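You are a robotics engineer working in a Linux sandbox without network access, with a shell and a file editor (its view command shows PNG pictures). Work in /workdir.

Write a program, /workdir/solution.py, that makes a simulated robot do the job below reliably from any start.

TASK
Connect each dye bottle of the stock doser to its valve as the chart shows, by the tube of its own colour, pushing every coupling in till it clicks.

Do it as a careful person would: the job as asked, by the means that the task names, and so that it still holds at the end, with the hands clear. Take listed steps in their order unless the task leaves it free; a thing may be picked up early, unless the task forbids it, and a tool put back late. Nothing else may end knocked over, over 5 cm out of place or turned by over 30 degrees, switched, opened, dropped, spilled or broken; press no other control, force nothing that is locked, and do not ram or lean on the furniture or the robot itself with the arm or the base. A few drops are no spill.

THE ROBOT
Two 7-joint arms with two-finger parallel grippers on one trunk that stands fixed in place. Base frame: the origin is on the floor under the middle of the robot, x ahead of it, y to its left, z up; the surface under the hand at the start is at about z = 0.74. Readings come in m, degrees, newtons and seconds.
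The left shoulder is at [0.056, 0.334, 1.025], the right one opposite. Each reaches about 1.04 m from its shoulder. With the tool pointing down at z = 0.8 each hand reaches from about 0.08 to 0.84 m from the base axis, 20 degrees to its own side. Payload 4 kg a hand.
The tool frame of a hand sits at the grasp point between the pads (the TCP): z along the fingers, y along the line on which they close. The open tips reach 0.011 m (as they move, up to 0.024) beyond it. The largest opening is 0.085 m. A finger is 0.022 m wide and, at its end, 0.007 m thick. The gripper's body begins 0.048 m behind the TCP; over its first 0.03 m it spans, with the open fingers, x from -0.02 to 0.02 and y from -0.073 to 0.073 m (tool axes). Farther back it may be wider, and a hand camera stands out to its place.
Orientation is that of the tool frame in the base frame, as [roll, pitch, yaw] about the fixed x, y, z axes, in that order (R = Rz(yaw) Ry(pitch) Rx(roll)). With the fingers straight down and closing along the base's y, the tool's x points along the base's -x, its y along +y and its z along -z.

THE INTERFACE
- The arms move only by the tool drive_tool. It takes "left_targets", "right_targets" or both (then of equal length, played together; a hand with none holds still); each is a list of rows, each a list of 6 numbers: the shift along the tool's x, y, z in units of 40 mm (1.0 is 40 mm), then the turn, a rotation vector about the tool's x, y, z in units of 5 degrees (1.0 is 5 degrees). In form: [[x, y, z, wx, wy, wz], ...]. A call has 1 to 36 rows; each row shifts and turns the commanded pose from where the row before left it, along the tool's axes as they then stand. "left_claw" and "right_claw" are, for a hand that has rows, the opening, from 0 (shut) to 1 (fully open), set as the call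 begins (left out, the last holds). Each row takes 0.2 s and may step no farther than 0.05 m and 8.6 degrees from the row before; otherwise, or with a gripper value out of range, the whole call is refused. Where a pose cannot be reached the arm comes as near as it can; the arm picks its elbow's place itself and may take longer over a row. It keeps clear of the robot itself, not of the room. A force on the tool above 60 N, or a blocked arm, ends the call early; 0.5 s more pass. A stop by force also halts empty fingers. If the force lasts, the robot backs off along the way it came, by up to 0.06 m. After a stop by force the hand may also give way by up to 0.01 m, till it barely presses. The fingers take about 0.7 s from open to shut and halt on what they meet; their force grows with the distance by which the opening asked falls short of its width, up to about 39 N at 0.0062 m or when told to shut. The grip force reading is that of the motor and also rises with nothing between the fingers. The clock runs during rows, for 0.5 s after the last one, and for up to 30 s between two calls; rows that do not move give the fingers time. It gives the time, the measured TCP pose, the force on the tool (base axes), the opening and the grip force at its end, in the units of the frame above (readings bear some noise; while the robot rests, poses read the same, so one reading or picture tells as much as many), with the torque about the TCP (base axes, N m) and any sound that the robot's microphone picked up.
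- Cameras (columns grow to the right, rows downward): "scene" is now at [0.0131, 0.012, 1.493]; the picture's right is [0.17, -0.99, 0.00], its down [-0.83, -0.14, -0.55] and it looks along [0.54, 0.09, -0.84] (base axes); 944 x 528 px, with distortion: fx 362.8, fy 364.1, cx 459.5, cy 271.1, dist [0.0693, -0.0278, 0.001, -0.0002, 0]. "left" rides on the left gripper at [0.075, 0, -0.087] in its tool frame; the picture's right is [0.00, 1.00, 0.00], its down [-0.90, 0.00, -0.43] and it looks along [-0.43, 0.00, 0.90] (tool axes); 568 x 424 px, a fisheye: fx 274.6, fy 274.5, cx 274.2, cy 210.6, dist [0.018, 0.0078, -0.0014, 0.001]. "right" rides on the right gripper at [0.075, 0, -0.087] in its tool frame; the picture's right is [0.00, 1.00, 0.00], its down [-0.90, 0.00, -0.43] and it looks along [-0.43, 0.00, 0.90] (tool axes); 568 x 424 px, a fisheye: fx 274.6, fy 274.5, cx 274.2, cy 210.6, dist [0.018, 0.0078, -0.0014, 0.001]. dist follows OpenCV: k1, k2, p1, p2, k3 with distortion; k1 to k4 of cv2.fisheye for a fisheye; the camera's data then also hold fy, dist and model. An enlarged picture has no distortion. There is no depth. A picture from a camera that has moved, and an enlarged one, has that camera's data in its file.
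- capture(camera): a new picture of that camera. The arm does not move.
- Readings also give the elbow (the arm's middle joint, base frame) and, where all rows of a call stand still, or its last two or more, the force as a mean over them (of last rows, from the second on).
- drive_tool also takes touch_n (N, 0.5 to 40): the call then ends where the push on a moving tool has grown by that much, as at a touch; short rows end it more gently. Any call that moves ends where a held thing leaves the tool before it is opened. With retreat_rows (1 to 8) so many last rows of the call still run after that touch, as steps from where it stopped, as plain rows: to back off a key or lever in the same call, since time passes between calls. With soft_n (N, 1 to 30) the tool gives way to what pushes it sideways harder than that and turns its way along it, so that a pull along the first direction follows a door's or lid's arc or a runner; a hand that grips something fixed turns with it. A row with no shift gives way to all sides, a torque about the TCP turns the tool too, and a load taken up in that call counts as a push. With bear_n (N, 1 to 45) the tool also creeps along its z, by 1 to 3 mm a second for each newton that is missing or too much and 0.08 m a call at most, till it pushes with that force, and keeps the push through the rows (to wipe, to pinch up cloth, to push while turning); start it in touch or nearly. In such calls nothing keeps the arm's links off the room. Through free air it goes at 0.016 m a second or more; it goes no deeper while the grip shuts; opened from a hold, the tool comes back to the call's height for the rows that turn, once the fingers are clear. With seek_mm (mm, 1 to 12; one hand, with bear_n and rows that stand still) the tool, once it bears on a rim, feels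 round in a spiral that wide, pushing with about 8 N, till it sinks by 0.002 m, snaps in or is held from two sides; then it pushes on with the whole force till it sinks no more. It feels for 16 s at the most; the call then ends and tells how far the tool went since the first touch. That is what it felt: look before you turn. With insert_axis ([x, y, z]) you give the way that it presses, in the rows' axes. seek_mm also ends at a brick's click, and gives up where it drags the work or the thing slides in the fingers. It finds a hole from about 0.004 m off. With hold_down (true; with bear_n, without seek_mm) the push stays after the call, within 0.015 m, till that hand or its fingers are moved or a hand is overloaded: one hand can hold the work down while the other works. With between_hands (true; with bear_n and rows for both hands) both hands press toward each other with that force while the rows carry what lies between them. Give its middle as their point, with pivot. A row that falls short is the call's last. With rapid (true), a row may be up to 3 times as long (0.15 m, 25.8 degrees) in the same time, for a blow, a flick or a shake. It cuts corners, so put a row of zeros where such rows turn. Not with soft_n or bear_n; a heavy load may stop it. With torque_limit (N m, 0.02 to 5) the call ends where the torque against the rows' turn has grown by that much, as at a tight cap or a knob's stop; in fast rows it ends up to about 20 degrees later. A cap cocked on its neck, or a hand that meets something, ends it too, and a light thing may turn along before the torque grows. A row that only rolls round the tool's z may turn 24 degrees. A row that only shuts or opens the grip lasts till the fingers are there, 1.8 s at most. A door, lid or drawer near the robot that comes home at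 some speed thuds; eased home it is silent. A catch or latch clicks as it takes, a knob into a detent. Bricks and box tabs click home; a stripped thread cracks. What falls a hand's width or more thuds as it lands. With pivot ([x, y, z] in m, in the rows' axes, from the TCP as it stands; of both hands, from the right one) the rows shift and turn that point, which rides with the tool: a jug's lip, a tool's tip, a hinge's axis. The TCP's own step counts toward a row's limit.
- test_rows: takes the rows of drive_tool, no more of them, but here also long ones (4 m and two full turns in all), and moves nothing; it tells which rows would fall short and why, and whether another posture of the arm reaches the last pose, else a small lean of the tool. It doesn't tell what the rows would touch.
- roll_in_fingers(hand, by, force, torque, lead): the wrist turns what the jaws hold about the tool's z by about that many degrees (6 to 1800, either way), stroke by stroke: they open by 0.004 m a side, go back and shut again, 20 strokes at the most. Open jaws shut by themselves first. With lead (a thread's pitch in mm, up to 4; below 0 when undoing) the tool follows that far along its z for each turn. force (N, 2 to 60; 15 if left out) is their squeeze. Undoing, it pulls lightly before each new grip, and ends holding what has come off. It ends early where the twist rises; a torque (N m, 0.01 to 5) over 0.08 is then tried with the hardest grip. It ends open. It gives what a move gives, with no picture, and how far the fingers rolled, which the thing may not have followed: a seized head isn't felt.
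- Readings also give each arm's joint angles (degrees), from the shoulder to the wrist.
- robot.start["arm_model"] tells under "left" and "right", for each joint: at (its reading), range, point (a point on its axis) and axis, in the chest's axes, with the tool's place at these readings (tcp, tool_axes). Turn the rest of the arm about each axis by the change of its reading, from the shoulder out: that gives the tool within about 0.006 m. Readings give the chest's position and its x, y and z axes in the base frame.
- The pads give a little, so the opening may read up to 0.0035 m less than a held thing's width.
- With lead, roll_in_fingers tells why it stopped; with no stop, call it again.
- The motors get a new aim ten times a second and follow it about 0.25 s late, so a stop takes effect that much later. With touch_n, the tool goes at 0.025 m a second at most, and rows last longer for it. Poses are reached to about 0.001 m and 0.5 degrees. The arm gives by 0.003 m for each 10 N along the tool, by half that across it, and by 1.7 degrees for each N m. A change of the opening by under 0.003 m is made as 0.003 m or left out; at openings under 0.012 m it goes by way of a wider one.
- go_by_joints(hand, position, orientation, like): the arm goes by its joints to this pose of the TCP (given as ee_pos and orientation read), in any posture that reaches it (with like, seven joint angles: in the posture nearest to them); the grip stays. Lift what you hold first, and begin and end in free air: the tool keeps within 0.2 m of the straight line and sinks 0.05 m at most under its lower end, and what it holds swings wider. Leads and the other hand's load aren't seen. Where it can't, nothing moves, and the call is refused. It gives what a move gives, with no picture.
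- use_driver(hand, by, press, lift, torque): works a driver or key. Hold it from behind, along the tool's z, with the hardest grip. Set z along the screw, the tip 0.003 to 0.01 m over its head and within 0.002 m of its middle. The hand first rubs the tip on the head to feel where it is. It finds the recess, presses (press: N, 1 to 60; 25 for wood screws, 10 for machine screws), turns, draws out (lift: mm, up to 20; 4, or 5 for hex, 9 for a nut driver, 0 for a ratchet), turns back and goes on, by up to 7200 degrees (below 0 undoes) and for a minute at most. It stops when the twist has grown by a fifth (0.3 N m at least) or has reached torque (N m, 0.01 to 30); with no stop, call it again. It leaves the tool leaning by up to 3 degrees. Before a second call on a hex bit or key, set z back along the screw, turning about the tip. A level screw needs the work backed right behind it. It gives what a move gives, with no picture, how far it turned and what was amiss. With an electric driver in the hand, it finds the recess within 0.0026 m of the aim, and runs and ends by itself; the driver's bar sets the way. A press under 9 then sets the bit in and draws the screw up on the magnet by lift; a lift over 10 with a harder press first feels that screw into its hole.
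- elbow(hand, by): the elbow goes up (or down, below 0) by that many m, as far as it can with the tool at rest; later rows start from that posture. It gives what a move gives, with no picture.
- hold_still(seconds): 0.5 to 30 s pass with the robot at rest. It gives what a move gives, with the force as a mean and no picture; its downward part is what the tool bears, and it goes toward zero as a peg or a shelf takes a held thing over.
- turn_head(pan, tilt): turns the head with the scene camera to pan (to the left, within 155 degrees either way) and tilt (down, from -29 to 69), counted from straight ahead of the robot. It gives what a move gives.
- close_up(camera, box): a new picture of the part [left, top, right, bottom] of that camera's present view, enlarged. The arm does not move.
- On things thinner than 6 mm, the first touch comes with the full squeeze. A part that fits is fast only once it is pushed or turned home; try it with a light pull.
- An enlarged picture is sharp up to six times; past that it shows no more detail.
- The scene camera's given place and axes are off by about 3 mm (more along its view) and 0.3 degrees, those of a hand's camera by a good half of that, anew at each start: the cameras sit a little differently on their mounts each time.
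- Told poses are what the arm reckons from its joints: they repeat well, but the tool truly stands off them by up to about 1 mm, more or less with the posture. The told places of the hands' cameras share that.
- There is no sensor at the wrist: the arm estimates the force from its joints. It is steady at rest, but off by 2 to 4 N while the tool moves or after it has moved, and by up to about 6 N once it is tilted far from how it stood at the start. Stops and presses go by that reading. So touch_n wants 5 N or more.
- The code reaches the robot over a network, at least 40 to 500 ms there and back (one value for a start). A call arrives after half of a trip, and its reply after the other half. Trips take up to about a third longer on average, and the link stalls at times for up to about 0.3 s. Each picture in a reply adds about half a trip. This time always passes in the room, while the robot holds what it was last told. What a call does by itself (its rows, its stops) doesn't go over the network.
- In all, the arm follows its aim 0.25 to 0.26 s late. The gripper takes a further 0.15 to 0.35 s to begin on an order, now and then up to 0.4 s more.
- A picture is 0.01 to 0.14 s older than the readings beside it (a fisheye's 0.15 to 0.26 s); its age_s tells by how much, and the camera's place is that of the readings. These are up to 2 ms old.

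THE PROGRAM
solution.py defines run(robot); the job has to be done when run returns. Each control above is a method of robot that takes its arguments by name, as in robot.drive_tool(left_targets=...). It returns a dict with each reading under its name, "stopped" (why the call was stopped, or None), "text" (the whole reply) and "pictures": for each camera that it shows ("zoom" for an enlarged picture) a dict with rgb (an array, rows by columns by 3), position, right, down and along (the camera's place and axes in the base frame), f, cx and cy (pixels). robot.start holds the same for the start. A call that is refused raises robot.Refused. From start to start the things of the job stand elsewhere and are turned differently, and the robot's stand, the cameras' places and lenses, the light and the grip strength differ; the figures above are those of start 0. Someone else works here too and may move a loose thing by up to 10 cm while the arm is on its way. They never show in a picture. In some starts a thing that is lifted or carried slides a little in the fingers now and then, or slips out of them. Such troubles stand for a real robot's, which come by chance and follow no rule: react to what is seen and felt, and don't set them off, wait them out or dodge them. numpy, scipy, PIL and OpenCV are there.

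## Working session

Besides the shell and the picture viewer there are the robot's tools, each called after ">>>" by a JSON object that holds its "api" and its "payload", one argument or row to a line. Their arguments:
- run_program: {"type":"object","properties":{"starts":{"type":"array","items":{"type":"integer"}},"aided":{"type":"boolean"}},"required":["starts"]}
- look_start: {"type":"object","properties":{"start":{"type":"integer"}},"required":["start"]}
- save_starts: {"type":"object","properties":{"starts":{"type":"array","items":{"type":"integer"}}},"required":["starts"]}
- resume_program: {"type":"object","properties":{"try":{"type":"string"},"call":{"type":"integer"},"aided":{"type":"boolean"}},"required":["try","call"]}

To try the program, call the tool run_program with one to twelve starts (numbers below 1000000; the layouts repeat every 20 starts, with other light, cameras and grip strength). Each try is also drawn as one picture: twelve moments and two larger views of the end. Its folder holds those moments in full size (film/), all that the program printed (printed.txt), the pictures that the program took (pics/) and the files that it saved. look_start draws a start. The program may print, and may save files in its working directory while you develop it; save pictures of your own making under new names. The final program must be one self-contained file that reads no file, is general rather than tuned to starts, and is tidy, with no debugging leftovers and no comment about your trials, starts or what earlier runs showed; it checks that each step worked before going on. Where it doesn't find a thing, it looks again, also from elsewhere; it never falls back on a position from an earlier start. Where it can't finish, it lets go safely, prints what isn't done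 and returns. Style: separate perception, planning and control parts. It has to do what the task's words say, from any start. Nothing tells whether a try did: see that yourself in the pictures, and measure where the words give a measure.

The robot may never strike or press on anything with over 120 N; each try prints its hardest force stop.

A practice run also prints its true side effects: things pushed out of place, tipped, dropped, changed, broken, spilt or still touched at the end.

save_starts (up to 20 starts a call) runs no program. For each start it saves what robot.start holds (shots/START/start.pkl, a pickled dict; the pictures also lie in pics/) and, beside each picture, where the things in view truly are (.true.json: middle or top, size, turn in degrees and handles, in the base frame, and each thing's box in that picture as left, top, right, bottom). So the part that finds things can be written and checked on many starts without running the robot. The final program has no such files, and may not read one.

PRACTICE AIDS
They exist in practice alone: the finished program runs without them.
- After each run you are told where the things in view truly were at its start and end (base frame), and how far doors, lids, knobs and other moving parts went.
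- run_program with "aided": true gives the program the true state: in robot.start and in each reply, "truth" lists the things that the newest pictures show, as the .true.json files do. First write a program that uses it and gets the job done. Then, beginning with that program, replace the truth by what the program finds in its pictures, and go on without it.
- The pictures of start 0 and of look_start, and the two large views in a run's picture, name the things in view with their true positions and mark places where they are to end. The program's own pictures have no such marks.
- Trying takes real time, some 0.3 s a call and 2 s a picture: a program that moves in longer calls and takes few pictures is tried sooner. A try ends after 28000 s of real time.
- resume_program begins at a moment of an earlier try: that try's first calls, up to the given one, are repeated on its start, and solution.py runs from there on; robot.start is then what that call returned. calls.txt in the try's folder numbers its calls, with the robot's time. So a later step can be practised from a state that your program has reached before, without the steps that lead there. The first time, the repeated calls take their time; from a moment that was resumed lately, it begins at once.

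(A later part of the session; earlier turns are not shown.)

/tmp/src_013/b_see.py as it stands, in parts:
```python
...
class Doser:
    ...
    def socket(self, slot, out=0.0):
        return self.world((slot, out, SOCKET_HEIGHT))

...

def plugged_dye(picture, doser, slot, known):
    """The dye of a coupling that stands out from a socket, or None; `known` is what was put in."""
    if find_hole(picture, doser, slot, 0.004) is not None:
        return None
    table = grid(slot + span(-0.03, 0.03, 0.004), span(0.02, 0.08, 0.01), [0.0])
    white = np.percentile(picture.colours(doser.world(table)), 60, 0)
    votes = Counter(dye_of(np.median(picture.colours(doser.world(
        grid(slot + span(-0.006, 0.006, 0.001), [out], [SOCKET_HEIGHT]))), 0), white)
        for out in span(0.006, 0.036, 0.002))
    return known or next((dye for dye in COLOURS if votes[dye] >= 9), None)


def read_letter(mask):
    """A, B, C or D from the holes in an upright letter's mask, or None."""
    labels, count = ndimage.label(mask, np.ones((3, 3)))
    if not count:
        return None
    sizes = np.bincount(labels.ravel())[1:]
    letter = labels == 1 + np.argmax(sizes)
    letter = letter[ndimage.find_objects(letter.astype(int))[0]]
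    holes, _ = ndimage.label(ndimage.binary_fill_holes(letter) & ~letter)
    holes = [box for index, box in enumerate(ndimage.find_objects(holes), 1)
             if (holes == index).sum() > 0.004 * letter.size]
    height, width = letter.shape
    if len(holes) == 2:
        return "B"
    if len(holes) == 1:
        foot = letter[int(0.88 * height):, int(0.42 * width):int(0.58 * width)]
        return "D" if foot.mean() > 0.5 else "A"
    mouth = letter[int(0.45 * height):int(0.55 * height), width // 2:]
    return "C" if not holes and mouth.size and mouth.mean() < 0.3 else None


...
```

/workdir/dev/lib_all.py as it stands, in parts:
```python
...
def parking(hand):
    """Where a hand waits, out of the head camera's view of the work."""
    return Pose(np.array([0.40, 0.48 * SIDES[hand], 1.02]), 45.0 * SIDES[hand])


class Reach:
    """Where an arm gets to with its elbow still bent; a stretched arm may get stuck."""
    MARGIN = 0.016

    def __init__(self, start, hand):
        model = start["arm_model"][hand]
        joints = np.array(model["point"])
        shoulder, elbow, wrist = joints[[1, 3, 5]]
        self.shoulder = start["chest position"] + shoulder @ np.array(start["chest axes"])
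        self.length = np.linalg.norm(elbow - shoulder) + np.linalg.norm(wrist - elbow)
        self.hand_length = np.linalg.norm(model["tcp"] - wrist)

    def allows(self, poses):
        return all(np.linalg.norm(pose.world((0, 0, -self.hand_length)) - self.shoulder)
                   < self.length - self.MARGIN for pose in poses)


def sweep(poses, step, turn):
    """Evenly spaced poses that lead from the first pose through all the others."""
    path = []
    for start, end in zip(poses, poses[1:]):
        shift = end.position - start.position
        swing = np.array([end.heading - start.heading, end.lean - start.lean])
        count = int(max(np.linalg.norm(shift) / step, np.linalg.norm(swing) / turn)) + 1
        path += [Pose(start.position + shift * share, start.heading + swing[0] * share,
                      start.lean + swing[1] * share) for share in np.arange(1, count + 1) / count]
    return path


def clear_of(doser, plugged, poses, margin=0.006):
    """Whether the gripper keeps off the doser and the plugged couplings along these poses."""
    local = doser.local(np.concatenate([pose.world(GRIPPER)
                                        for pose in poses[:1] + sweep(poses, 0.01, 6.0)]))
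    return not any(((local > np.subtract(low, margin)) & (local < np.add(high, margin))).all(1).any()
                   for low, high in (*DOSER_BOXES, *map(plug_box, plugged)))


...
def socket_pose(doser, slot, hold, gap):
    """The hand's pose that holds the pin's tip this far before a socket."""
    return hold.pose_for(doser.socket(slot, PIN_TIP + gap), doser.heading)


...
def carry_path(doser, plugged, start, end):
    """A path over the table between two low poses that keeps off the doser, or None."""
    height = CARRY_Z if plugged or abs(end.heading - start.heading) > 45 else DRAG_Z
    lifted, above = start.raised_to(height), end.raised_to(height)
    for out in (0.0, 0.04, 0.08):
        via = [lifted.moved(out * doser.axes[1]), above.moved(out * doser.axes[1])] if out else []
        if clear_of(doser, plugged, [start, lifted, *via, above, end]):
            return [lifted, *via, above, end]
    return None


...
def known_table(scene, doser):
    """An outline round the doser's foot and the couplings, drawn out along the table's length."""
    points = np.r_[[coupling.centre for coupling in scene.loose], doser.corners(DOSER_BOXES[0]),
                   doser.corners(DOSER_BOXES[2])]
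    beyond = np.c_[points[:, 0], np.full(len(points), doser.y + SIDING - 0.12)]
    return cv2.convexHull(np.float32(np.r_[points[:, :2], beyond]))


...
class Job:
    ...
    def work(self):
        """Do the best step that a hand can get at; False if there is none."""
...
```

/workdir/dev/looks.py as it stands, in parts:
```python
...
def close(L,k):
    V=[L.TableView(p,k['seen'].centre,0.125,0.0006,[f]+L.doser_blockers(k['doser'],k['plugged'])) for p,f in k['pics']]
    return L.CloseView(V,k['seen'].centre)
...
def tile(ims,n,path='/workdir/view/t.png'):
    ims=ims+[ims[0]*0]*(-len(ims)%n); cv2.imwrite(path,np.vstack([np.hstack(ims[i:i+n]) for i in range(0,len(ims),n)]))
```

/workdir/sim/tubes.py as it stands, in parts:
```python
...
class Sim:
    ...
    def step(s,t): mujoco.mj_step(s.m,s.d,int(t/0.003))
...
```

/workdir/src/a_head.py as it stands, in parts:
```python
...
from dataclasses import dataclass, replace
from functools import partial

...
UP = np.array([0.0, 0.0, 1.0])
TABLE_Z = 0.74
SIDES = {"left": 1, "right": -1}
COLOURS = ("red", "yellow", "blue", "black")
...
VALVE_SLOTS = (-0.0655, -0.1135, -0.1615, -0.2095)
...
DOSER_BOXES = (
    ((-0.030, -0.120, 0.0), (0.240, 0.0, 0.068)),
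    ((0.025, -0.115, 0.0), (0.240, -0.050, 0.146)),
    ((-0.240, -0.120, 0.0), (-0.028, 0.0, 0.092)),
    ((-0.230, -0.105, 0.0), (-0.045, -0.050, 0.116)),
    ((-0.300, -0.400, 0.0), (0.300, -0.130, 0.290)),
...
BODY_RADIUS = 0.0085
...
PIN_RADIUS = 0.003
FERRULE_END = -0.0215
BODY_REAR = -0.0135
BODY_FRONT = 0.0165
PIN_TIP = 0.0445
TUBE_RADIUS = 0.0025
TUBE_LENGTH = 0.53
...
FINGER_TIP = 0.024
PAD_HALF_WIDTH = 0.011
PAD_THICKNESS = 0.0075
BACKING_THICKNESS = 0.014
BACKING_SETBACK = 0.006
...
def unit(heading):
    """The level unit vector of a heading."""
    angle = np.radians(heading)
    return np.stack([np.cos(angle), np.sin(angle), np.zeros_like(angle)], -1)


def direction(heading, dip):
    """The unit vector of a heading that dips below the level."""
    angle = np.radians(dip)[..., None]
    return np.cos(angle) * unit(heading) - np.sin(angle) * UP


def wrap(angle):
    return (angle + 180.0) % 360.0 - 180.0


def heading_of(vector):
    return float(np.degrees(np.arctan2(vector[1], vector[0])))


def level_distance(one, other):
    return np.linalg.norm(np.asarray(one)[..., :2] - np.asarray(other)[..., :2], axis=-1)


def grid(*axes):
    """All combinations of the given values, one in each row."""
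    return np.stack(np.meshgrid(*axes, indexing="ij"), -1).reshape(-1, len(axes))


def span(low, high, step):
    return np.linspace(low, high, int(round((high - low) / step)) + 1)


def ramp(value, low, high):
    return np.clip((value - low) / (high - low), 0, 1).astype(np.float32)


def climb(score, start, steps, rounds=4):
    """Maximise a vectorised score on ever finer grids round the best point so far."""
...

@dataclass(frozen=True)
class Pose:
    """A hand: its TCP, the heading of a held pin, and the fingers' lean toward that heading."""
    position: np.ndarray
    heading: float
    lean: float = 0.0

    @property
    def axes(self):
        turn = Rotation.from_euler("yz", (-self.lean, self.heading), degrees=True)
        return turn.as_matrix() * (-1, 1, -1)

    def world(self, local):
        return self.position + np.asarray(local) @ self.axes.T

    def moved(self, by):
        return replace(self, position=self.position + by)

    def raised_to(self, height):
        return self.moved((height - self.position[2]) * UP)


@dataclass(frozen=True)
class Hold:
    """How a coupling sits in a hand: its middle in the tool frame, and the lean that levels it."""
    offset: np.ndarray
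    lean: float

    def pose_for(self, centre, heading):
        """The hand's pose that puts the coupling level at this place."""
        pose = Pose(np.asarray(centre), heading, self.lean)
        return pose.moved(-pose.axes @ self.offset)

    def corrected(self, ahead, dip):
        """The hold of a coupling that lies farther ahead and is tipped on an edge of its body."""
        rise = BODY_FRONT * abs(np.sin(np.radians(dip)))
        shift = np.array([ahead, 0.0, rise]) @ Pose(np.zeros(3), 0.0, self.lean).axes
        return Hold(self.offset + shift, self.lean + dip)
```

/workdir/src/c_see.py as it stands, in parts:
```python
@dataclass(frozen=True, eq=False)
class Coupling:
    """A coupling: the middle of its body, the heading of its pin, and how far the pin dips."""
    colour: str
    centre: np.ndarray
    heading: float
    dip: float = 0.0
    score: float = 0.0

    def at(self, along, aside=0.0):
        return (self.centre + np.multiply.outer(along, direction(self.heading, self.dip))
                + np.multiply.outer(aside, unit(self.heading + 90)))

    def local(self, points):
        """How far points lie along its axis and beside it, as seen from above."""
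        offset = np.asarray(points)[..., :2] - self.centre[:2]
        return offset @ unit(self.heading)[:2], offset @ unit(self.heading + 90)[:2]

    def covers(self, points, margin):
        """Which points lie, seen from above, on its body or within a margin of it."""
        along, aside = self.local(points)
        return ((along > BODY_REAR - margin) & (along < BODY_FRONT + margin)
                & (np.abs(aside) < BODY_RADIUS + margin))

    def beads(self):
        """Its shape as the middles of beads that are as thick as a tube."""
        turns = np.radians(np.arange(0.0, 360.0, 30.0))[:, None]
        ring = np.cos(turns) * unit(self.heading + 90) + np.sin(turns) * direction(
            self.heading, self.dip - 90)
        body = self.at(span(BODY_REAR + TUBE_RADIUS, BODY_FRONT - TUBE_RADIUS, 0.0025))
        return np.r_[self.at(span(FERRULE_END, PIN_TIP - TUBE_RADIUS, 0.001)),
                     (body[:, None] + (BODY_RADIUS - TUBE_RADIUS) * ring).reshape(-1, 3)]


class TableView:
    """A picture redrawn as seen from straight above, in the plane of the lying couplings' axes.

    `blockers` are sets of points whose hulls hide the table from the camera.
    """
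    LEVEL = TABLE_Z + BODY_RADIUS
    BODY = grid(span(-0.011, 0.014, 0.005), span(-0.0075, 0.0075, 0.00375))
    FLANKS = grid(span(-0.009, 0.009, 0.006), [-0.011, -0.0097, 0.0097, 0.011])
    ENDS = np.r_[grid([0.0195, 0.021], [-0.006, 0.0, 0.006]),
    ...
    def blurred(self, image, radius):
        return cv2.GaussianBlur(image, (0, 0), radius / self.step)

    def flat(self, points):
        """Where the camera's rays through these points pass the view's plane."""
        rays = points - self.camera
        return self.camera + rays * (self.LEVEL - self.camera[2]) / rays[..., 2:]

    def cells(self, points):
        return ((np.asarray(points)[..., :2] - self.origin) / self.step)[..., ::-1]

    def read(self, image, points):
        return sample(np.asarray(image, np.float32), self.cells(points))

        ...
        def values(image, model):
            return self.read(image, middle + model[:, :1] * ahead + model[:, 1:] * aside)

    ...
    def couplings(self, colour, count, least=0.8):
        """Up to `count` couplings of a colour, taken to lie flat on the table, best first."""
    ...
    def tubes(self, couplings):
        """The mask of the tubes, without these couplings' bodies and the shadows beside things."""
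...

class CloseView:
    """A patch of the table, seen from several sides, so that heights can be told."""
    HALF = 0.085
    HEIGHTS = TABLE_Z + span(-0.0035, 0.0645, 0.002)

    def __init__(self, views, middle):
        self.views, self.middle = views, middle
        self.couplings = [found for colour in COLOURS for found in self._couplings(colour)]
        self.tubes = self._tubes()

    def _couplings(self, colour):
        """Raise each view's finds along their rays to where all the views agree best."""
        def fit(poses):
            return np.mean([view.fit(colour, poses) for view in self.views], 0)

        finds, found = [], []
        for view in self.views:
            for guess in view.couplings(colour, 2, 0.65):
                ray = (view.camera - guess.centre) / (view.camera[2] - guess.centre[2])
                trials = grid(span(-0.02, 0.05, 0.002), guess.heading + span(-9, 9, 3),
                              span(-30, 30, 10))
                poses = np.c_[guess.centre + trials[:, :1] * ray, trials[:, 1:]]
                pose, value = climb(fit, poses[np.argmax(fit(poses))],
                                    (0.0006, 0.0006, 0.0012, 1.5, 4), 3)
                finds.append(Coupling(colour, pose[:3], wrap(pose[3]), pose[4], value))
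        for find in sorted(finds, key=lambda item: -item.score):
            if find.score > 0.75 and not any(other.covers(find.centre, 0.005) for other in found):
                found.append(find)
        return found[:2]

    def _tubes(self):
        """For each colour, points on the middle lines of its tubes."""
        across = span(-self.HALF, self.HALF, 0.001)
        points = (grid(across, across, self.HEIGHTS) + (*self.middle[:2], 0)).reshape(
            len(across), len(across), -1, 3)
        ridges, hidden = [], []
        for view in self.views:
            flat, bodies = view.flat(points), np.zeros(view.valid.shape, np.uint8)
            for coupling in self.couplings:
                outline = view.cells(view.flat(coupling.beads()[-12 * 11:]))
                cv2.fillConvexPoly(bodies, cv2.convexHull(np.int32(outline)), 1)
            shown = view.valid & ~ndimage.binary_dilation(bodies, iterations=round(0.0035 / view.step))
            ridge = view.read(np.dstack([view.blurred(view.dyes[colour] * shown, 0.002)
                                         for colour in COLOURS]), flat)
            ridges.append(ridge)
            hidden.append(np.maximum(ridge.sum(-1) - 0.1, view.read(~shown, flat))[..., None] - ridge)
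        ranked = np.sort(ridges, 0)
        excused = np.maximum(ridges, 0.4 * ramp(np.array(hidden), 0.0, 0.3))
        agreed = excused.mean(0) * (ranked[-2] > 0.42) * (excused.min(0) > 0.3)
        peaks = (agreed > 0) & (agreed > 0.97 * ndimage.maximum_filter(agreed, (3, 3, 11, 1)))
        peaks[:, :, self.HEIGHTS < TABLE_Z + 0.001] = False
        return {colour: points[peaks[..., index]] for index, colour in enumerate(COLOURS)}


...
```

```bash
cd /workdir && cp -r src /tmp/src_014b && python - <<'E'
import re
p='src/a_head.py'; s=open(p).read()
s=s.replace("from functools import partial","from functools import cached_property, partial")
a=s.index("@dataclass(frozen=True)\nclass Pose"); 
s=s[:a]+'''@dataclass(frozen=True)
class Pose:
    """A hand: its TCP, the heading of a held pin, and the fingers' lean toward and beside it."""
    position: np.ndarray
    heading: float
    lean: float = 0.0
    roll: float = 0.0

    @property
    def angles(self):
        return np.array([self.heading, self.lean, self.roll])

    @cached_property
    def axes(self):
        turn = Rotation.from_euler("yxz", (-self.lean, self.roll, self.heading), degrees=True)
        return turn.as_matrix() * (-1, 1, -1)

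    def world(self, local):
        return self.position + np.asarray(local) @ self.axes.T

    def local(self, world):
        return (np.asarray(world) - self.position) @ self.axes

    def moved(self, by):
        return replace(self, position=self.position + by)

    def raised_to(self, height):
        return self.moved((height - self.position[2]) * UP)

    def backed_off(self, distance):
        return self.moved(-distance * self.axes[:, 2])


@dataclass(frozen=True)
class Hold:
    """How a coupling sits in a hand: its middle in the tool frame, and the lean that levels it."""
    offset: np.ndarray
    lean: float

    def pose_for(self, centre, heading):
        """The hand's pose that puts the coupling level at this place."""
        pose = Pose(np.asarray(centre), heading, self.lean)
        return pose.moved(-pose.axes @ self.offset)

    def corrected(self, ahead, dip):
        """The hold of a coupling that lies farther ahead, and whose pin dips more."""
        shift = Pose(np.zeros(3), 0.0, self.lean).local((ahead, 0.0, 0.0))
        return Hold(self.offset + shift, self.lean + dip)


'''
open(p,'w').write(s)

p='src/b_see.py'; s=open(p).read()
a=s.index("def plugged_dye"); b=s.index("def read_letter")
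s=s[:a]+s[b:]
open(p,'w').write(s)

p='src/c_see.py'; s=open(p).read()
a=s.index("    def covers(self")
s='''@dataclass(frozen=True, eq=False)
class Piece:
    """A straight piece of a tube or coupling: its middle, and its heading and dip toward the pin."""
    colour: str
    centre: np.ndarray
    heading: float
    dip: float = 0.0

    def at(self, along, aside=0.0):
        return (self.centre + np.multiply.outer(along, direction(self.heading, self.dip))
                + np.multiply.outer(aside, unit(self.heading + 90)))

    def part(self, along):
        return Piece(self.colour, self.at(along), self.heading, self.dip)

    def local(self, points):
        """How far points lie along its axis and beside it, as seen from above."""
        offset = np.asarray(points)[..., :2] - self.centre[:2]
        return offset @ unit(self.heading)[:2], offset @ unit(self.heading + 90)[:2]


@dataclass(frozen=True, eq=False)
class Coupling(Piece):
    """A coupling, placed by the middle of its body; `score` tells how well it fits the pictures."""
    score: float = 0.0

    @property
    def height(self):
        """How high its lowest point lies above the table."""
        edges = self.at(np.array([BODY_REAR, BODY_FRONT - 0.003, PIN_TIP]))[:, 2]
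        return (edges - (BODY_RADIUS, BODY_RADIUS, PIN_RADIUS)).min() - TABLE_Z

'''+s[a:]
a=s.index("    def beads(self)"); b=s.index("class TableView")
s=s[:a]+'''    def body_beads(self):
        """Its body's skin as the middles of beads that are as thick as a tube."""
        turns = np.radians(np.arange(0.0, 360.0, 30.0))[:, None]
        ring = np.cos(turns) * unit(self.heading + 90) + np.sin(turns) * direction(
            self.heading, self.dip - 90)
        axis = self.at(span(BODY_REAR + TUBE_RADIUS, BODY_FRONT - TUBE_RADIUS, 0.0025))
        return (axis[:, None] + (BODY_RADIUS - TUBE_RADIUS) * ring).reshape(-1, 3)

    def beads(self):
        return np.r_[self.body_beads(), self.at(span(FERRULE_END, PIN_TIP - TUBE_RADIUS, 0.001))]


'''+s[b:]
s=s.replace('''    def read(self, image, points):''','''    def warp(self, corner, step):
        """The affine map to the view's cells from those of a level grid with this corner."""
        first, second = self.cells(self.flat(np.array([corner, corner + (step, step, 0)])))
        return np.c_[np.diag(second - first), first]

    def read(self, image, points):''')
a=s.index("class CloseView"); 
s=s[:a]+'''class CloseView:
    """A patch of the table, seen from several sides, so that heights can be told."""
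    HALF, STEP = 0.07, 0.001
    HEIGHTS = TABLE_Z + span(-0.0035, 0.0645, 0.002)

    def __init__(self, views, middle):
        self.views, self.middle = views, middle
        self.couplings = [found for colour in COLOURS for found in self._couplings(colour)]
        self.tubes = self._tubes()

    def _fit(self, colour, poses):
        return np.mean([view.fit(colour, poses) for view in self.views], 0)

    def _raised(self, guess, camera):
        """A coupling moved along a camera's ray to where all the views agree best."""
        fit = partial(self._fit, guess.colour)
        ray = (camera - guess.centre) / (camera[2] - guess.centre[2])
        trials = grid(span(-0.02, 0.05, 0.002), guess.heading + span(-9, 9, 3), span(-30, 30, 10))
        poses = np.c_[guess.centre + trials[:, :1] * ray, trials[:, 1:]]
        pose, value = climb(fit, poses[np.argmax(fit(poses))], (0.0006, 0.0006, 0.0012, 1.5, 4), 3)
        return Coupling(guess.colour, pose[:3], wrap(pose[3]), pose[4], value)

    def _settled(self, coupling):
        """A coupling that nearly lies on the table, set down on it."""
        level = replace(coupling, dip=coupling.dip if abs(coupling.dip) > 4 else 0.0)
        if not -0.007 < level.height < 0.003:
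            return coupling
        start = (*(level.centre - level.height * UP), level.heading, level.dip)
        pose, _ = climb(partial(self._fit, level.colour), start, (0.0005, 0.0005, 0, 1, 0), 2)
        return replace(level, centre=pose[:3], heading=wrap(pose[3]))

    def _couplings(self, colour):
        finds = [self._raised(guess, view.camera)
                 for view in self.views for guess in view.couplings(colour, 2, 0.65)]
        found = []
        for find in sorted(finds, key=lambda item: -item.score):
            if find.score > 0.75 and not any(other.covers(find.centre, 0.005) for other in found):
                found.append(find)
        return [self._settled(coupling) for coupling in found[:2]]

    def _ridges(self, view):
        """For each colour, how much a view shows a tube's middle, and how much it may hide one."""
        bodies = np.zeros(view.valid.shape, np.uint8)
        for coupling in self.couplings:
            outline = view.cells(view.flat(coupling.body_beads()))
            cv2.fillConvexPoly(bodies, cv2.convexHull(np.int32(outline)), 1)
        hidden = ~view.valid | ndimage.binary_dilation(bodies, iterations=round(0.0035 / view.step))
        ridges = np.dstack([view.blurred(view.dyes[colour] * ~hidden, 0.002) for colour in COLOURS])
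        covered = np.maximum(ridges.sum(-1) - 0.1, hidden)[..., None] - ridges
        return ridges, np.maximum(ridges, 0.4 * ramp(covered, 0.0, 0.3))

    def _tubes(self):
        """For each colour, points on its tubes' middle lines that the views agree on."""
        count = round(2 * self.HALF / self.STEP)
        corners = np.c_[np.tile(self.middle[:2] - self.HALF, (len(self.HEIGHTS), 1)), self.HEIGHTS]
        warps = {view: [view.warp(corner, self.STEP) for corner in corners] for view in self.views}

        def spread(view, image):
            return np.array([cv2.warpAffine(image, warp, (count, count),
                                            flags=cv2.INTER_LINEAR | cv2.WARP_INVERSE_MAP)
                             for warp in warps[view]])

        def best_on_ray(view):
            return spread(view, np.max([cv2.warpAffine(layer, warp, view.valid.shape[::-1])
                                        for layer, warp in zip(agreed, warps[view])], 0))

        shown, possible = np.swapaxes([[spread(view, image) for image in self._ridges(view)]
                                       for view in self.views], 0, 1)
        agreed = possible.mean(0) * ((shown > 0.42).sum(0) >= 2) * (possible.min(0) > 0.3)
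        peaks = ((agreed > 0) & (agreed > 0.97 * ndimage.maximum_filter(agreed, (11, 3, 3, 1)))
                 & (np.sum([agreed > 0.95 * best_on_ray(view) for view in self.views], 0) >= 2))
        layer, row, column, colour = np.nonzero(peaks)
        points = corners[layer] + self.STEP * np.c_[row, column, 0 * row]
        points[points[:, 2] < TABLE_Z + 0.0035, 2] = TABLE_Z + TUBE_RADIUS
        return {name: points[(colour == index) & (layer > 0)] for index, name in enumerate(COLOURS)}

    def coupling_like(self, seen):
        """The coupling that was seen from afar, or None."""
        same = [found for found in self.couplings if found.colour == seen.colour
                and level_distance(found.centre, seen.centre) < 0.03
                and abs(wrap(found.heading - seen.heading)) < 35]
        return min(same, key=lambda found: level_distance(found.centre, seen.centre), default=None)

    def pieces_like(self, seen, reach):
        """Straight pieces of tube within reach of a piece that run the same way."""
        cloud, pieces = self.tubes[seen.colour], []
        for point in cloud[level_distance(cloud, seen.centre) < reach]:
            around = cloud[np.linalg.norm(cloud - point, axis=1) < 0.012]
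            centre = around.mean(0)
            if len(around) < 12 or any(np.linalg.norm(centre - piece.centre) < 0.007
                                       for piece in pieces):
                continue
            _, spread, (way, *_) = np.linalg.svd(around - centre, full_matrices=False)
            way *= np.sign(way @ unit(seen.heading))
            if spread[1] < 0.35 * spread[0] and way @ unit(seen.heading) > 0.75:
                pieces.append(Piece(seen.colour, centre, heading_of(way),
                                    -np.degrees(np.arcsin(way[2]))))
        return pieces

    def beads(self, piece, own):
        """All that lies round a piece, but for its own line of tube and its `own` coupling."""
        parts = [*self.tubes.items(),
                 *((other.colour, other.beads()) for other in self.couplings if other is not own)]
        way, beads = direction(piece.heading, piece.dip), []
        for colour, points in parts:
            offset = points - piece.centre
            along = offset @ way
            apart = np.linalg.norm((offset - np.outer(along, way)) * (1, 1, 0.6), axis=1)
            beads.append(points[(colour != piece.colour) | (apart > 0.004 + 0.1 * np.abs(along))])
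        beads = np.concatenate(beads)
        return beads[level_distance(beads, piece.centre) < 0.045]


@dataclass(frozen=True)
class Scene:
    """What lies on the table: loose couplings, plugged ones by slot, and the tubes from each."""
    view: TableView
    loose: list
    plugged: dict
    traces: dict

    def ends(self, colour):
        return [end for end in self.traces if end.colour == colour]

    def partner(self, piece):
        return next((end for end in self.ends(piece.colour) if end is not piece), None)


def doser_blockers(doser, plugged):
    return [doser.corners(box) for box in (*DOSER_BOXES, *map(plug_box, plugged))]


def table_view(picture, doser, plugged, hands):
    """The table before the doser, as far as the doser and the hands don't hide it."""
    return TableView(picture, doser.world((-0.04, 0.2, 0)), np.array([0.32, 0.47]), 0.001,
                     hands + doser_blockers(doser, plugged))


def read_scene(views, doser, dyes):
    """The scene with these dyes in the sockets; each colour comes from the view that shows most."""
    plugged = {slot: Coupling(dye, doser.socket(slot, BODY_FRONT), doser.heading)
               for slot, dye in dyes.items()}
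    traces = {}
    for colour in COLOURS:
        finds = {view: view.couplings(colour, 2 - list(dyes.values()).count(colour))
                 for view in views}
        best = max(finds, key=lambda view: len(finds[view]))
        traces.update({end: best.trace(end) for end in finds[best]})
    loose = list(traces)
    traces.update({end: views[0].trace(end) for end in plugged.values()})
    return Scene(views[0], loose, plugged, traces)


'''
open(p,'w').write(s)
E
cat > src/e_plan.py <<'E'
# ----------------------------------------------------------------------------------------------
# Planning
# ----------------------------------------------------------------------------------------------

HOVER_Z = TABLE_Z + 0.125
CARRY_Z = TABLE_Z + 0.095
DRAG_Z = TABLE_Z + 0.045
APPROACH = 0.04
VIEW_GAP = 0.028
AIM_GAP = 0.010
ENTERED_GAP = -0.008
SEATED_GAP = BODY_FRONT - PIN_TIP
SIDING = VALVE_SLOTS[-1] - 0.2
PARKED_JOINTS = [-62.0, 30.0, -70.0, 98.0, 28.0, 76.0, 125.0]
USUAL_HOLD = Hold(np.array([0.0, 0.0, FINGER_TIP - 0.0055]), 12.0)

FINGERS = np.concatenate([grid([-x, 0.0, x], span(-y, y, 0.012), [z]) for x, y, z in (
    (0.011, 0.021, 0.024), (0.011, 0.027, 0.017), (0.011, 0.030, 0.0), (0.016, 0.042, -0.024),
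    (0.020, 0.050, -0.044), (0.020, 0.062, -0.060), (0.020, 0.070, -0.076))])
WRIST = np.concatenate([0.045 * unit(np.arange(0.0, 360.0, 30.0)) + z * UP
                        for z in (-0.076, -0.11, -0.15, -0.2, -0.25)])
CAMERA = np.r_[grid([0.055, 0.10], [-0.02, 0.0, 0.02], [-0.068, -0.115]),
               grid([0.08], [-0.048, 0.0, 0.048], [-0.15, -0.19])]
GRIPPER = np.concatenate([FINGERS, WRIST, CAMERA])


def parking(hand):
    """Where a hand waits, out of the head camera's view of the work."""
    return Pose(np.array([0.40, 0.48 * SIDES[hand], 1.02]), 45.0 * SIDES[hand])


def lookout(hand, doser):
    """Where a hand's camera looks over its own side of the table."""
    return Pose(doser.world((0.04 + 0.14 * SIDES[hand], 0.16, 0.23)), doser.heading)


class Reach:
    """Where an arm gets to with its elbow still bent; a stretched arm may get stuck."""
    MARGIN = 0.016

    def __init__(self, start, hand):
        model = start["arm_model"][hand]
        joints = np.array(model["point"])
        shoulder, elbow, wrist = joints[[1, 3, 5]]
        self.shoulder = start["chest position"] + shoulder @ np.array(start["chest axes"])
        self.length = np.linalg.norm(elbow - shoulder) + np.linalg.norm(wrist - elbow)
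        self.hand_length = np.linalg.norm(model["tcp"] - wrist)

    def allows(self, poses):
        return all(np.linalg.norm(pose.backed_off(self.hand_length).position - self.shoulder)
                   < self.length - self.MARGIN for pose in poses)


def sweep(poses, step, turn):
    """Evenly spaced poses that lead from the first pose through all the others."""
    path = []
    for start, end in zip(poses, poses[1:]):
        shift, swing = end.position - start.position, end.angles - start.angles
        count = int(max(np.linalg.norm(shift) / step, np.linalg.norm(swing) / turn)) + 1
        path += [Pose(start.position + shift * share, *(start.angles + swing * share))
                 for share in np.arange(1, count + 1) / count]
    return path


def clear_of(doser, plugged, poses, margin=0.005):
    """Whether the gripper keeps off the doser and the plugged couplings along these poses."""
    local = doser.local(np.concatenate([pose.world(GRIPPER)
                                        for pose in poses[:1] + sweep(poses, 0.01, 6.0)]))
    return not any(((local > np.subtract(low, margin)) & (local < np.add(high, margin))).all(1).any()
                   for low, high in (*DOSER_BOXES, *map(plug_box, plugged)))


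def view_poses(doser, piece, heading):
    """Three poses from which a hand's camera sees a piece from different sides, or None."""
    for height in HOVER_Z + span(0.0, 0.06, 0.02):
        poses = [Pose(piece.at(ahead, aside), heading).raised_to(height)
                 for ahead, aside in ((0.0, 0.06), (0.07, 0.0), (0.0, -0.06))]
        if clear_of(doser, (), poses):
            return poses
    return None


@dataclass(frozen=True)
class Handle:
    """A round piece that the fingers can shut on, with the leans to try and what it costs."""
    piece: Piece
    radius: float
    leans: tuple
    cost: float


@dataclass(frozen=True)
class Grasp:
    """Where and how wide the fingers go down on a handle."""
    handle: Handle
    pose: Pose
    opening: float
    cost: float

    def path(self, height):
        ready = self.pose.backed_off(APPROACH)
        return [ready.raised_to(max(height, ready.position[2])), ready, self.pose]


def hold_at(pose, piece):
    """How a piece sits in a hand that has shut on it at this pose."""
    return Hold(pose.local(piece.centre) * (1, 0, 1), pose.lean + piece.dip)


def pluggable(hold, slack=0.0):
    """Whether a coupling held so can be pushed home before the hand meets the doser."""
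    return (-0.003 - slack < -hold.offset[0] < 0.007 + slack and 5 < hold.lean < 35
            and hold.offset[2] < FINGER_TIP - 0.0024 + slack)


def tube_handles(pieces):
    return [Handle(piece, TUBE_RADIUS, (0.0,), 0.6) for piece in pieces]


def coupling_handles(coupling, close):
    """The body, the pin, and the tube just behind the coupling."""
    return ([Handle(coupling.part(along), BODY_RADIUS, (12.0, 7.0, 0.0), 40 * abs(along))
             for along in (0.0, -0.003, -0.006, 0.002, 0.008, -0.011)]
            + [Handle(coupling.part(along), PIN_RADIUS, (0.0,), 0.0) for along in (0.031, 0.036)]
            + tube_handles(close.pieces_like(coupling.part(-0.045), 0.01)))


def finger_room(pose, side, radius, beads):
    """How far beside a handle one finger best goes down, and what that costs; None if nowhere."""
    rooms = np.array([0.005, 0.0035, 0.0025, 0.0015])
    reach = np.array([(PAD_HALF_WIDTH, PAD_THICKNESS, FINGER_TIP),
                      (PAD_HALF_WIDTH, BACKING_THICKNESS, FINGER_TIP - BACKING_SETBACK)])
    corners = reach + (radius + rooms)[:, None, None] * (0, 1, 0)
    drops = -pose.axes[2] * (np.sign(-pose.axes[2, 0]), side, 1)
    lowest = pose.position[2] - (corners @ drops).max(1) - TABLE_Z
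    if lowest.max() < 0.0004:
        return None
    local = pose.local(beads) * (1, side, 1)
    local = np.r_[local[local[:, 1] > 0], np.ones((3, 3))]
    beyond = np.c_[np.abs(local[:, 0]), local[:, 1:]] - corners[:, :, None]
    apart = np.linalg.norm(np.maximum(beyond, 0), axis=-1) + np.minimum(beyond.max(-1), 0)
    clearance = np.partition(apart.min(1), 2)[:, 2] - TUBE_RADIUS
    costs = (0.4 * ramp(clearance, 0.003, 0.0) + 3 * ramp(clearance, 0.0, -0.004)
             + 0.5 * ramp(rooms, 0.005, 0.001) ** 2 + np.where(lowest < 0.0004, np.inf, 0))
    return rooms[np.argmin(costs)], costs.min()


def grasps_on(handle, heading, beads, coupling):
    """The ways to take a handle; those that serve to plug its coupling in cost less."""
    piece, grasps = handle.piece, []
    heading += wrap(piece.heading - heading)
    for lean, roll, depth in grid(handle.leans, (0, -12, 12, -22, 22),
                                  (0.0068, 0.0055, 0.004, 0.003, 0.002, 0.001)):
        pose = Pose(piece.centre, heading, lean - piece.dip, roll).backed_off(FINGER_TIP - depth)
        fingers = [finger_room(pose, side, handle.radius, beads) for side in (1, -1)]
        if None in fingers:
            continue
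        (left, left_cost), (right, right_cost) = fingers
        plugs = handle.radius == BODY_RADIUS and pluggable(hold_at(pose, coupling))
        cost = (handle.cost + left_cost + right_cost + abs(roll) / 30 + 1.5 * (not plugs)
                + 0.7 * ramp(depth, 0.0056, 0.001) ** 2 + 0.01 * abs(lean - handle.leans[0]))
        grasps.append(Grasp(handle, pose.moved((left - right) / 2 * pose.axes[:, 1]),
                            max(2 * handle.radius + left + right, 0.012), cost))
    return grasps


def ranked_grasps(close, handles, heading, coupling, failed):
    """All grasps on the handles, best first; those near the `failed` places fall behind."""
    grasps = []
    for handle in handles:
        centre, own = handle.piece.centre, None if handle.radius == TUBE_RADIUS else coupling
        again = sum(level_distance(centre, place) < 0.012 for place in failed)
        grasps += grasps_on(replace(handle, cost=handle.cost + 2 * again), heading,
                            close.beads(handle.piece, own), coupling)
    return sorted(grasps, key=lambda grasp: grasp.cost)


def socket_pose(doser, slot, hold, gap):
    """The hand's pose that holds the pin's tip this far before a socket."""
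    return hold.pose_for(doser.socket(slot, PIN_TIP + gap), doser.heading)


def gap_at(doser, pose, hold):
    """How far before the doser's face a hand holds the pin's tip; below 0 inside a socket."""
    return doser.local(pose.world(hold.offset))[1] - PIN_TIP


def carry_path(doser, plugged, start, end):
    """A path over the table between two low poses that keeps off the doser, or None."""
    far = level_distance(start.position, end.position) > 0.07
    height = max(CARRY_Z if far else DRAG_Z, start.position[2])
    lifted, above = start.raised_to(height), end.raised_to(height)
    for out in (0.0, 0.04, 0.08):
        via = [lifted.moved(out * doser.axes[1]), above.moved(out * doser.axes[1])] if out else []
        if clear_of(doser, plugged, [lifted, *via, above, end]):
            return [lifted, *via, above, end]
    return None


def hand_choices(piece, toward):
    """Hands, each with the wrist's heading for a piece, likeliest first."""
    choices = [(abs(heading) + 150 * (hand != ("left" if toward[1] > 0 else "right")), hand, heading)
               for hand, side in SIDES.items()
               for heading in wrap(piece.heading) + np.array([-360.0, 0.0, 360.0])
               if -120 < side * heading < 275]
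    return [(hand, heading) for _, hand, heading in sorted(choices)]


@dataclass(frozen=True)
class Step:
    """A coupling to plug into a slot, or, with no slot, a piece of tube to draw into the open."""
    piece: Piece
    slot: float
    key: tuple


def open_piece(scene, doser, table, end, along):
    """The piece of an end's tube, about so far from it, that the fingers can get at; or None."""
    trace = scene.traces[end]
    if len(trace) < 9:
        return None
    points, ways = trace[2:-2], trace[:-4] - trace[4:]
    lengths = 0.005 * np.arange(2, len(trace) - 2)
    others = [other for other in scene.traces if other.colour != end.colour]
    near = np.concatenate([np.ones((1, 3))] + [scene.traces[other] for other in others]
                          + [other.at(span(-0.02, 0.04, 0.005)) for other in scene.traces])
    room = level_distance(points[:, None], near).min(1)
    costs = (np.abs(lengths - along) + 0.15 * ramp(room, 0.022, 0.008)
             + ramp(doser.local(points)[:, 1], 0.08, 0.04)
             + ramp(depth_inside(table, points), -0.01, -0.05))
    best = np.argmin(costs)
    return Piece(end.colour, points[best], heading_of(ways[best]))


def next_steps(scene, doser, table, links, setbacks):
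    """What can be done next, best first; a step falls behind by its setbacks so far.

    Short links come first, so that later tubes pass round them.  Each tube goes to its valve
    first, by the end next to the doser: that draws it away from the other tubes.
    """
    steps = []
    for turn, colour in enumerate(sorted(links, key=lambda key: links[key][0] - links[key][1])):
        free = [slot for slot in links[colour][::-1] if slot not in scene.plugged]
        loose = sorted((end for end in scene.loose if end.colour == colour),
                       key=lambda end: doser.local(end.centre)[1])
        for index, end in enumerate(loose):
            key = colour, len(free), index
            steps.append((4 * turn + index, Step(end, free[0], (*key, "plug"))))
            steps.append((4 * turn + index + 2.6,
                          Step(open_piece(scene, doser, table, end, 0.04), None, (*key, "draw"))))
        if len(scene.ends(colour)) == 1:
            piece = open_piece(scene, doser, table, scene.ends(colour)[0], TUBE_LENGTH - 0.05)
            steps.append((4 * turn + 2, Step(piece, None, (colour, "find"))))
    steps = [(cost + setbacks[step.key], step) for cost, step in steps if step.piece]
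    return [step for _, step in sorted(steps, key=lambda item: item[0])]


def known_table(scene, doser):
    """An outline round the doser's foot and the couplings, drawn out along the table's length."""
    points = np.concatenate([coupling.at(np.array([0.0, 0.015])) for coupling in scene.loose]
                            + [doser.corners(box) for box in DOSER_BOXES[:4]])
    beyond = np.c_[points[:, 0], np.full(len(points), doser.y + SIDING)]
    return cv2.convexHull(np.float32(np.r_[points[:, :2], beyond]))


def depth_inside(outline, points):
    return np.array([cv2.pointPolygonTest(outline, (float(x), float(y)), True)
                     for x, y, _ in points])


def toward_open_table(doser, point):
    """A point a hand's width from this one, toward the middle of the table."""
    return point + 0.1 * unit(heading_of(doser.world((0.0, 0.19, 0.0)) - point))


def resting_places(piece, scene, doser, table, near, headings):
    """Places where a piece can be laid down with room for the fingers, best first."""
    view = scene.view
    taken = view.tubes(scene.loose) | ~view.valid
    for point in scene.traces.get(piece, np.zeros((0, 3)))[:24]:
        taken &= level_distance(view.points, point) > 0.005
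    for other in scene.loose:
        if other is not piece:
            taken |= other.covers(view.points, 0.0) | (
                level_distance(view.points, other.at(0.033)) < 0.007)
    room = np.float32(ndimage.distance_transform_edt(~taken) * view.step)
    spots = doser.world(grid(span(-0.4, 0.34, 0.006), span(0.07, 0.45, 0.006), [BODY_RADIUS]))
    inside = depth_inside(table, spots)
    spots, inside = spots[inside > 0], inside[inside > 0]
    partner, places = scene.partner(piece), []
    for heading in headings:
        def room_at(*alongs):
            return np.min([view.read(room, spots + along * unit(heading)) for along in alongs], 0)

        costs = (level_distance(spots, near) + 0.03 * ramp(inside, 0.03, 0.0)
                 + 0.5 * np.maximum((near - spots) @ unit(heading), 0)
                 + 0.1 * ramp(doser.local(spots)[:, 1], 0.11, 0.07)
                 + 0.06 * ramp(room_at(-0.008, 0.008), 0.036, 0.022)
                 + 0.3 * ramp(room_at(-0.008, 0.008), 0.024, 0.008)
                 + 0.03 * ramp(room_at(-0.03, 0.025, 0.04), 0.015, 0.003))
        if partner:
            costs += 10 * np.maximum(level_distance(spots, partner.centre) - 0.85 * TUBE_LENGTH, 0)
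        places += [(cost, Piece(piece.colour, spot, heading)) for cost, spot in zip(costs, spots)]
    return [place for _, place in sorted(places, key=lambda item: item[0])]


E
```

```text
(no output)
```

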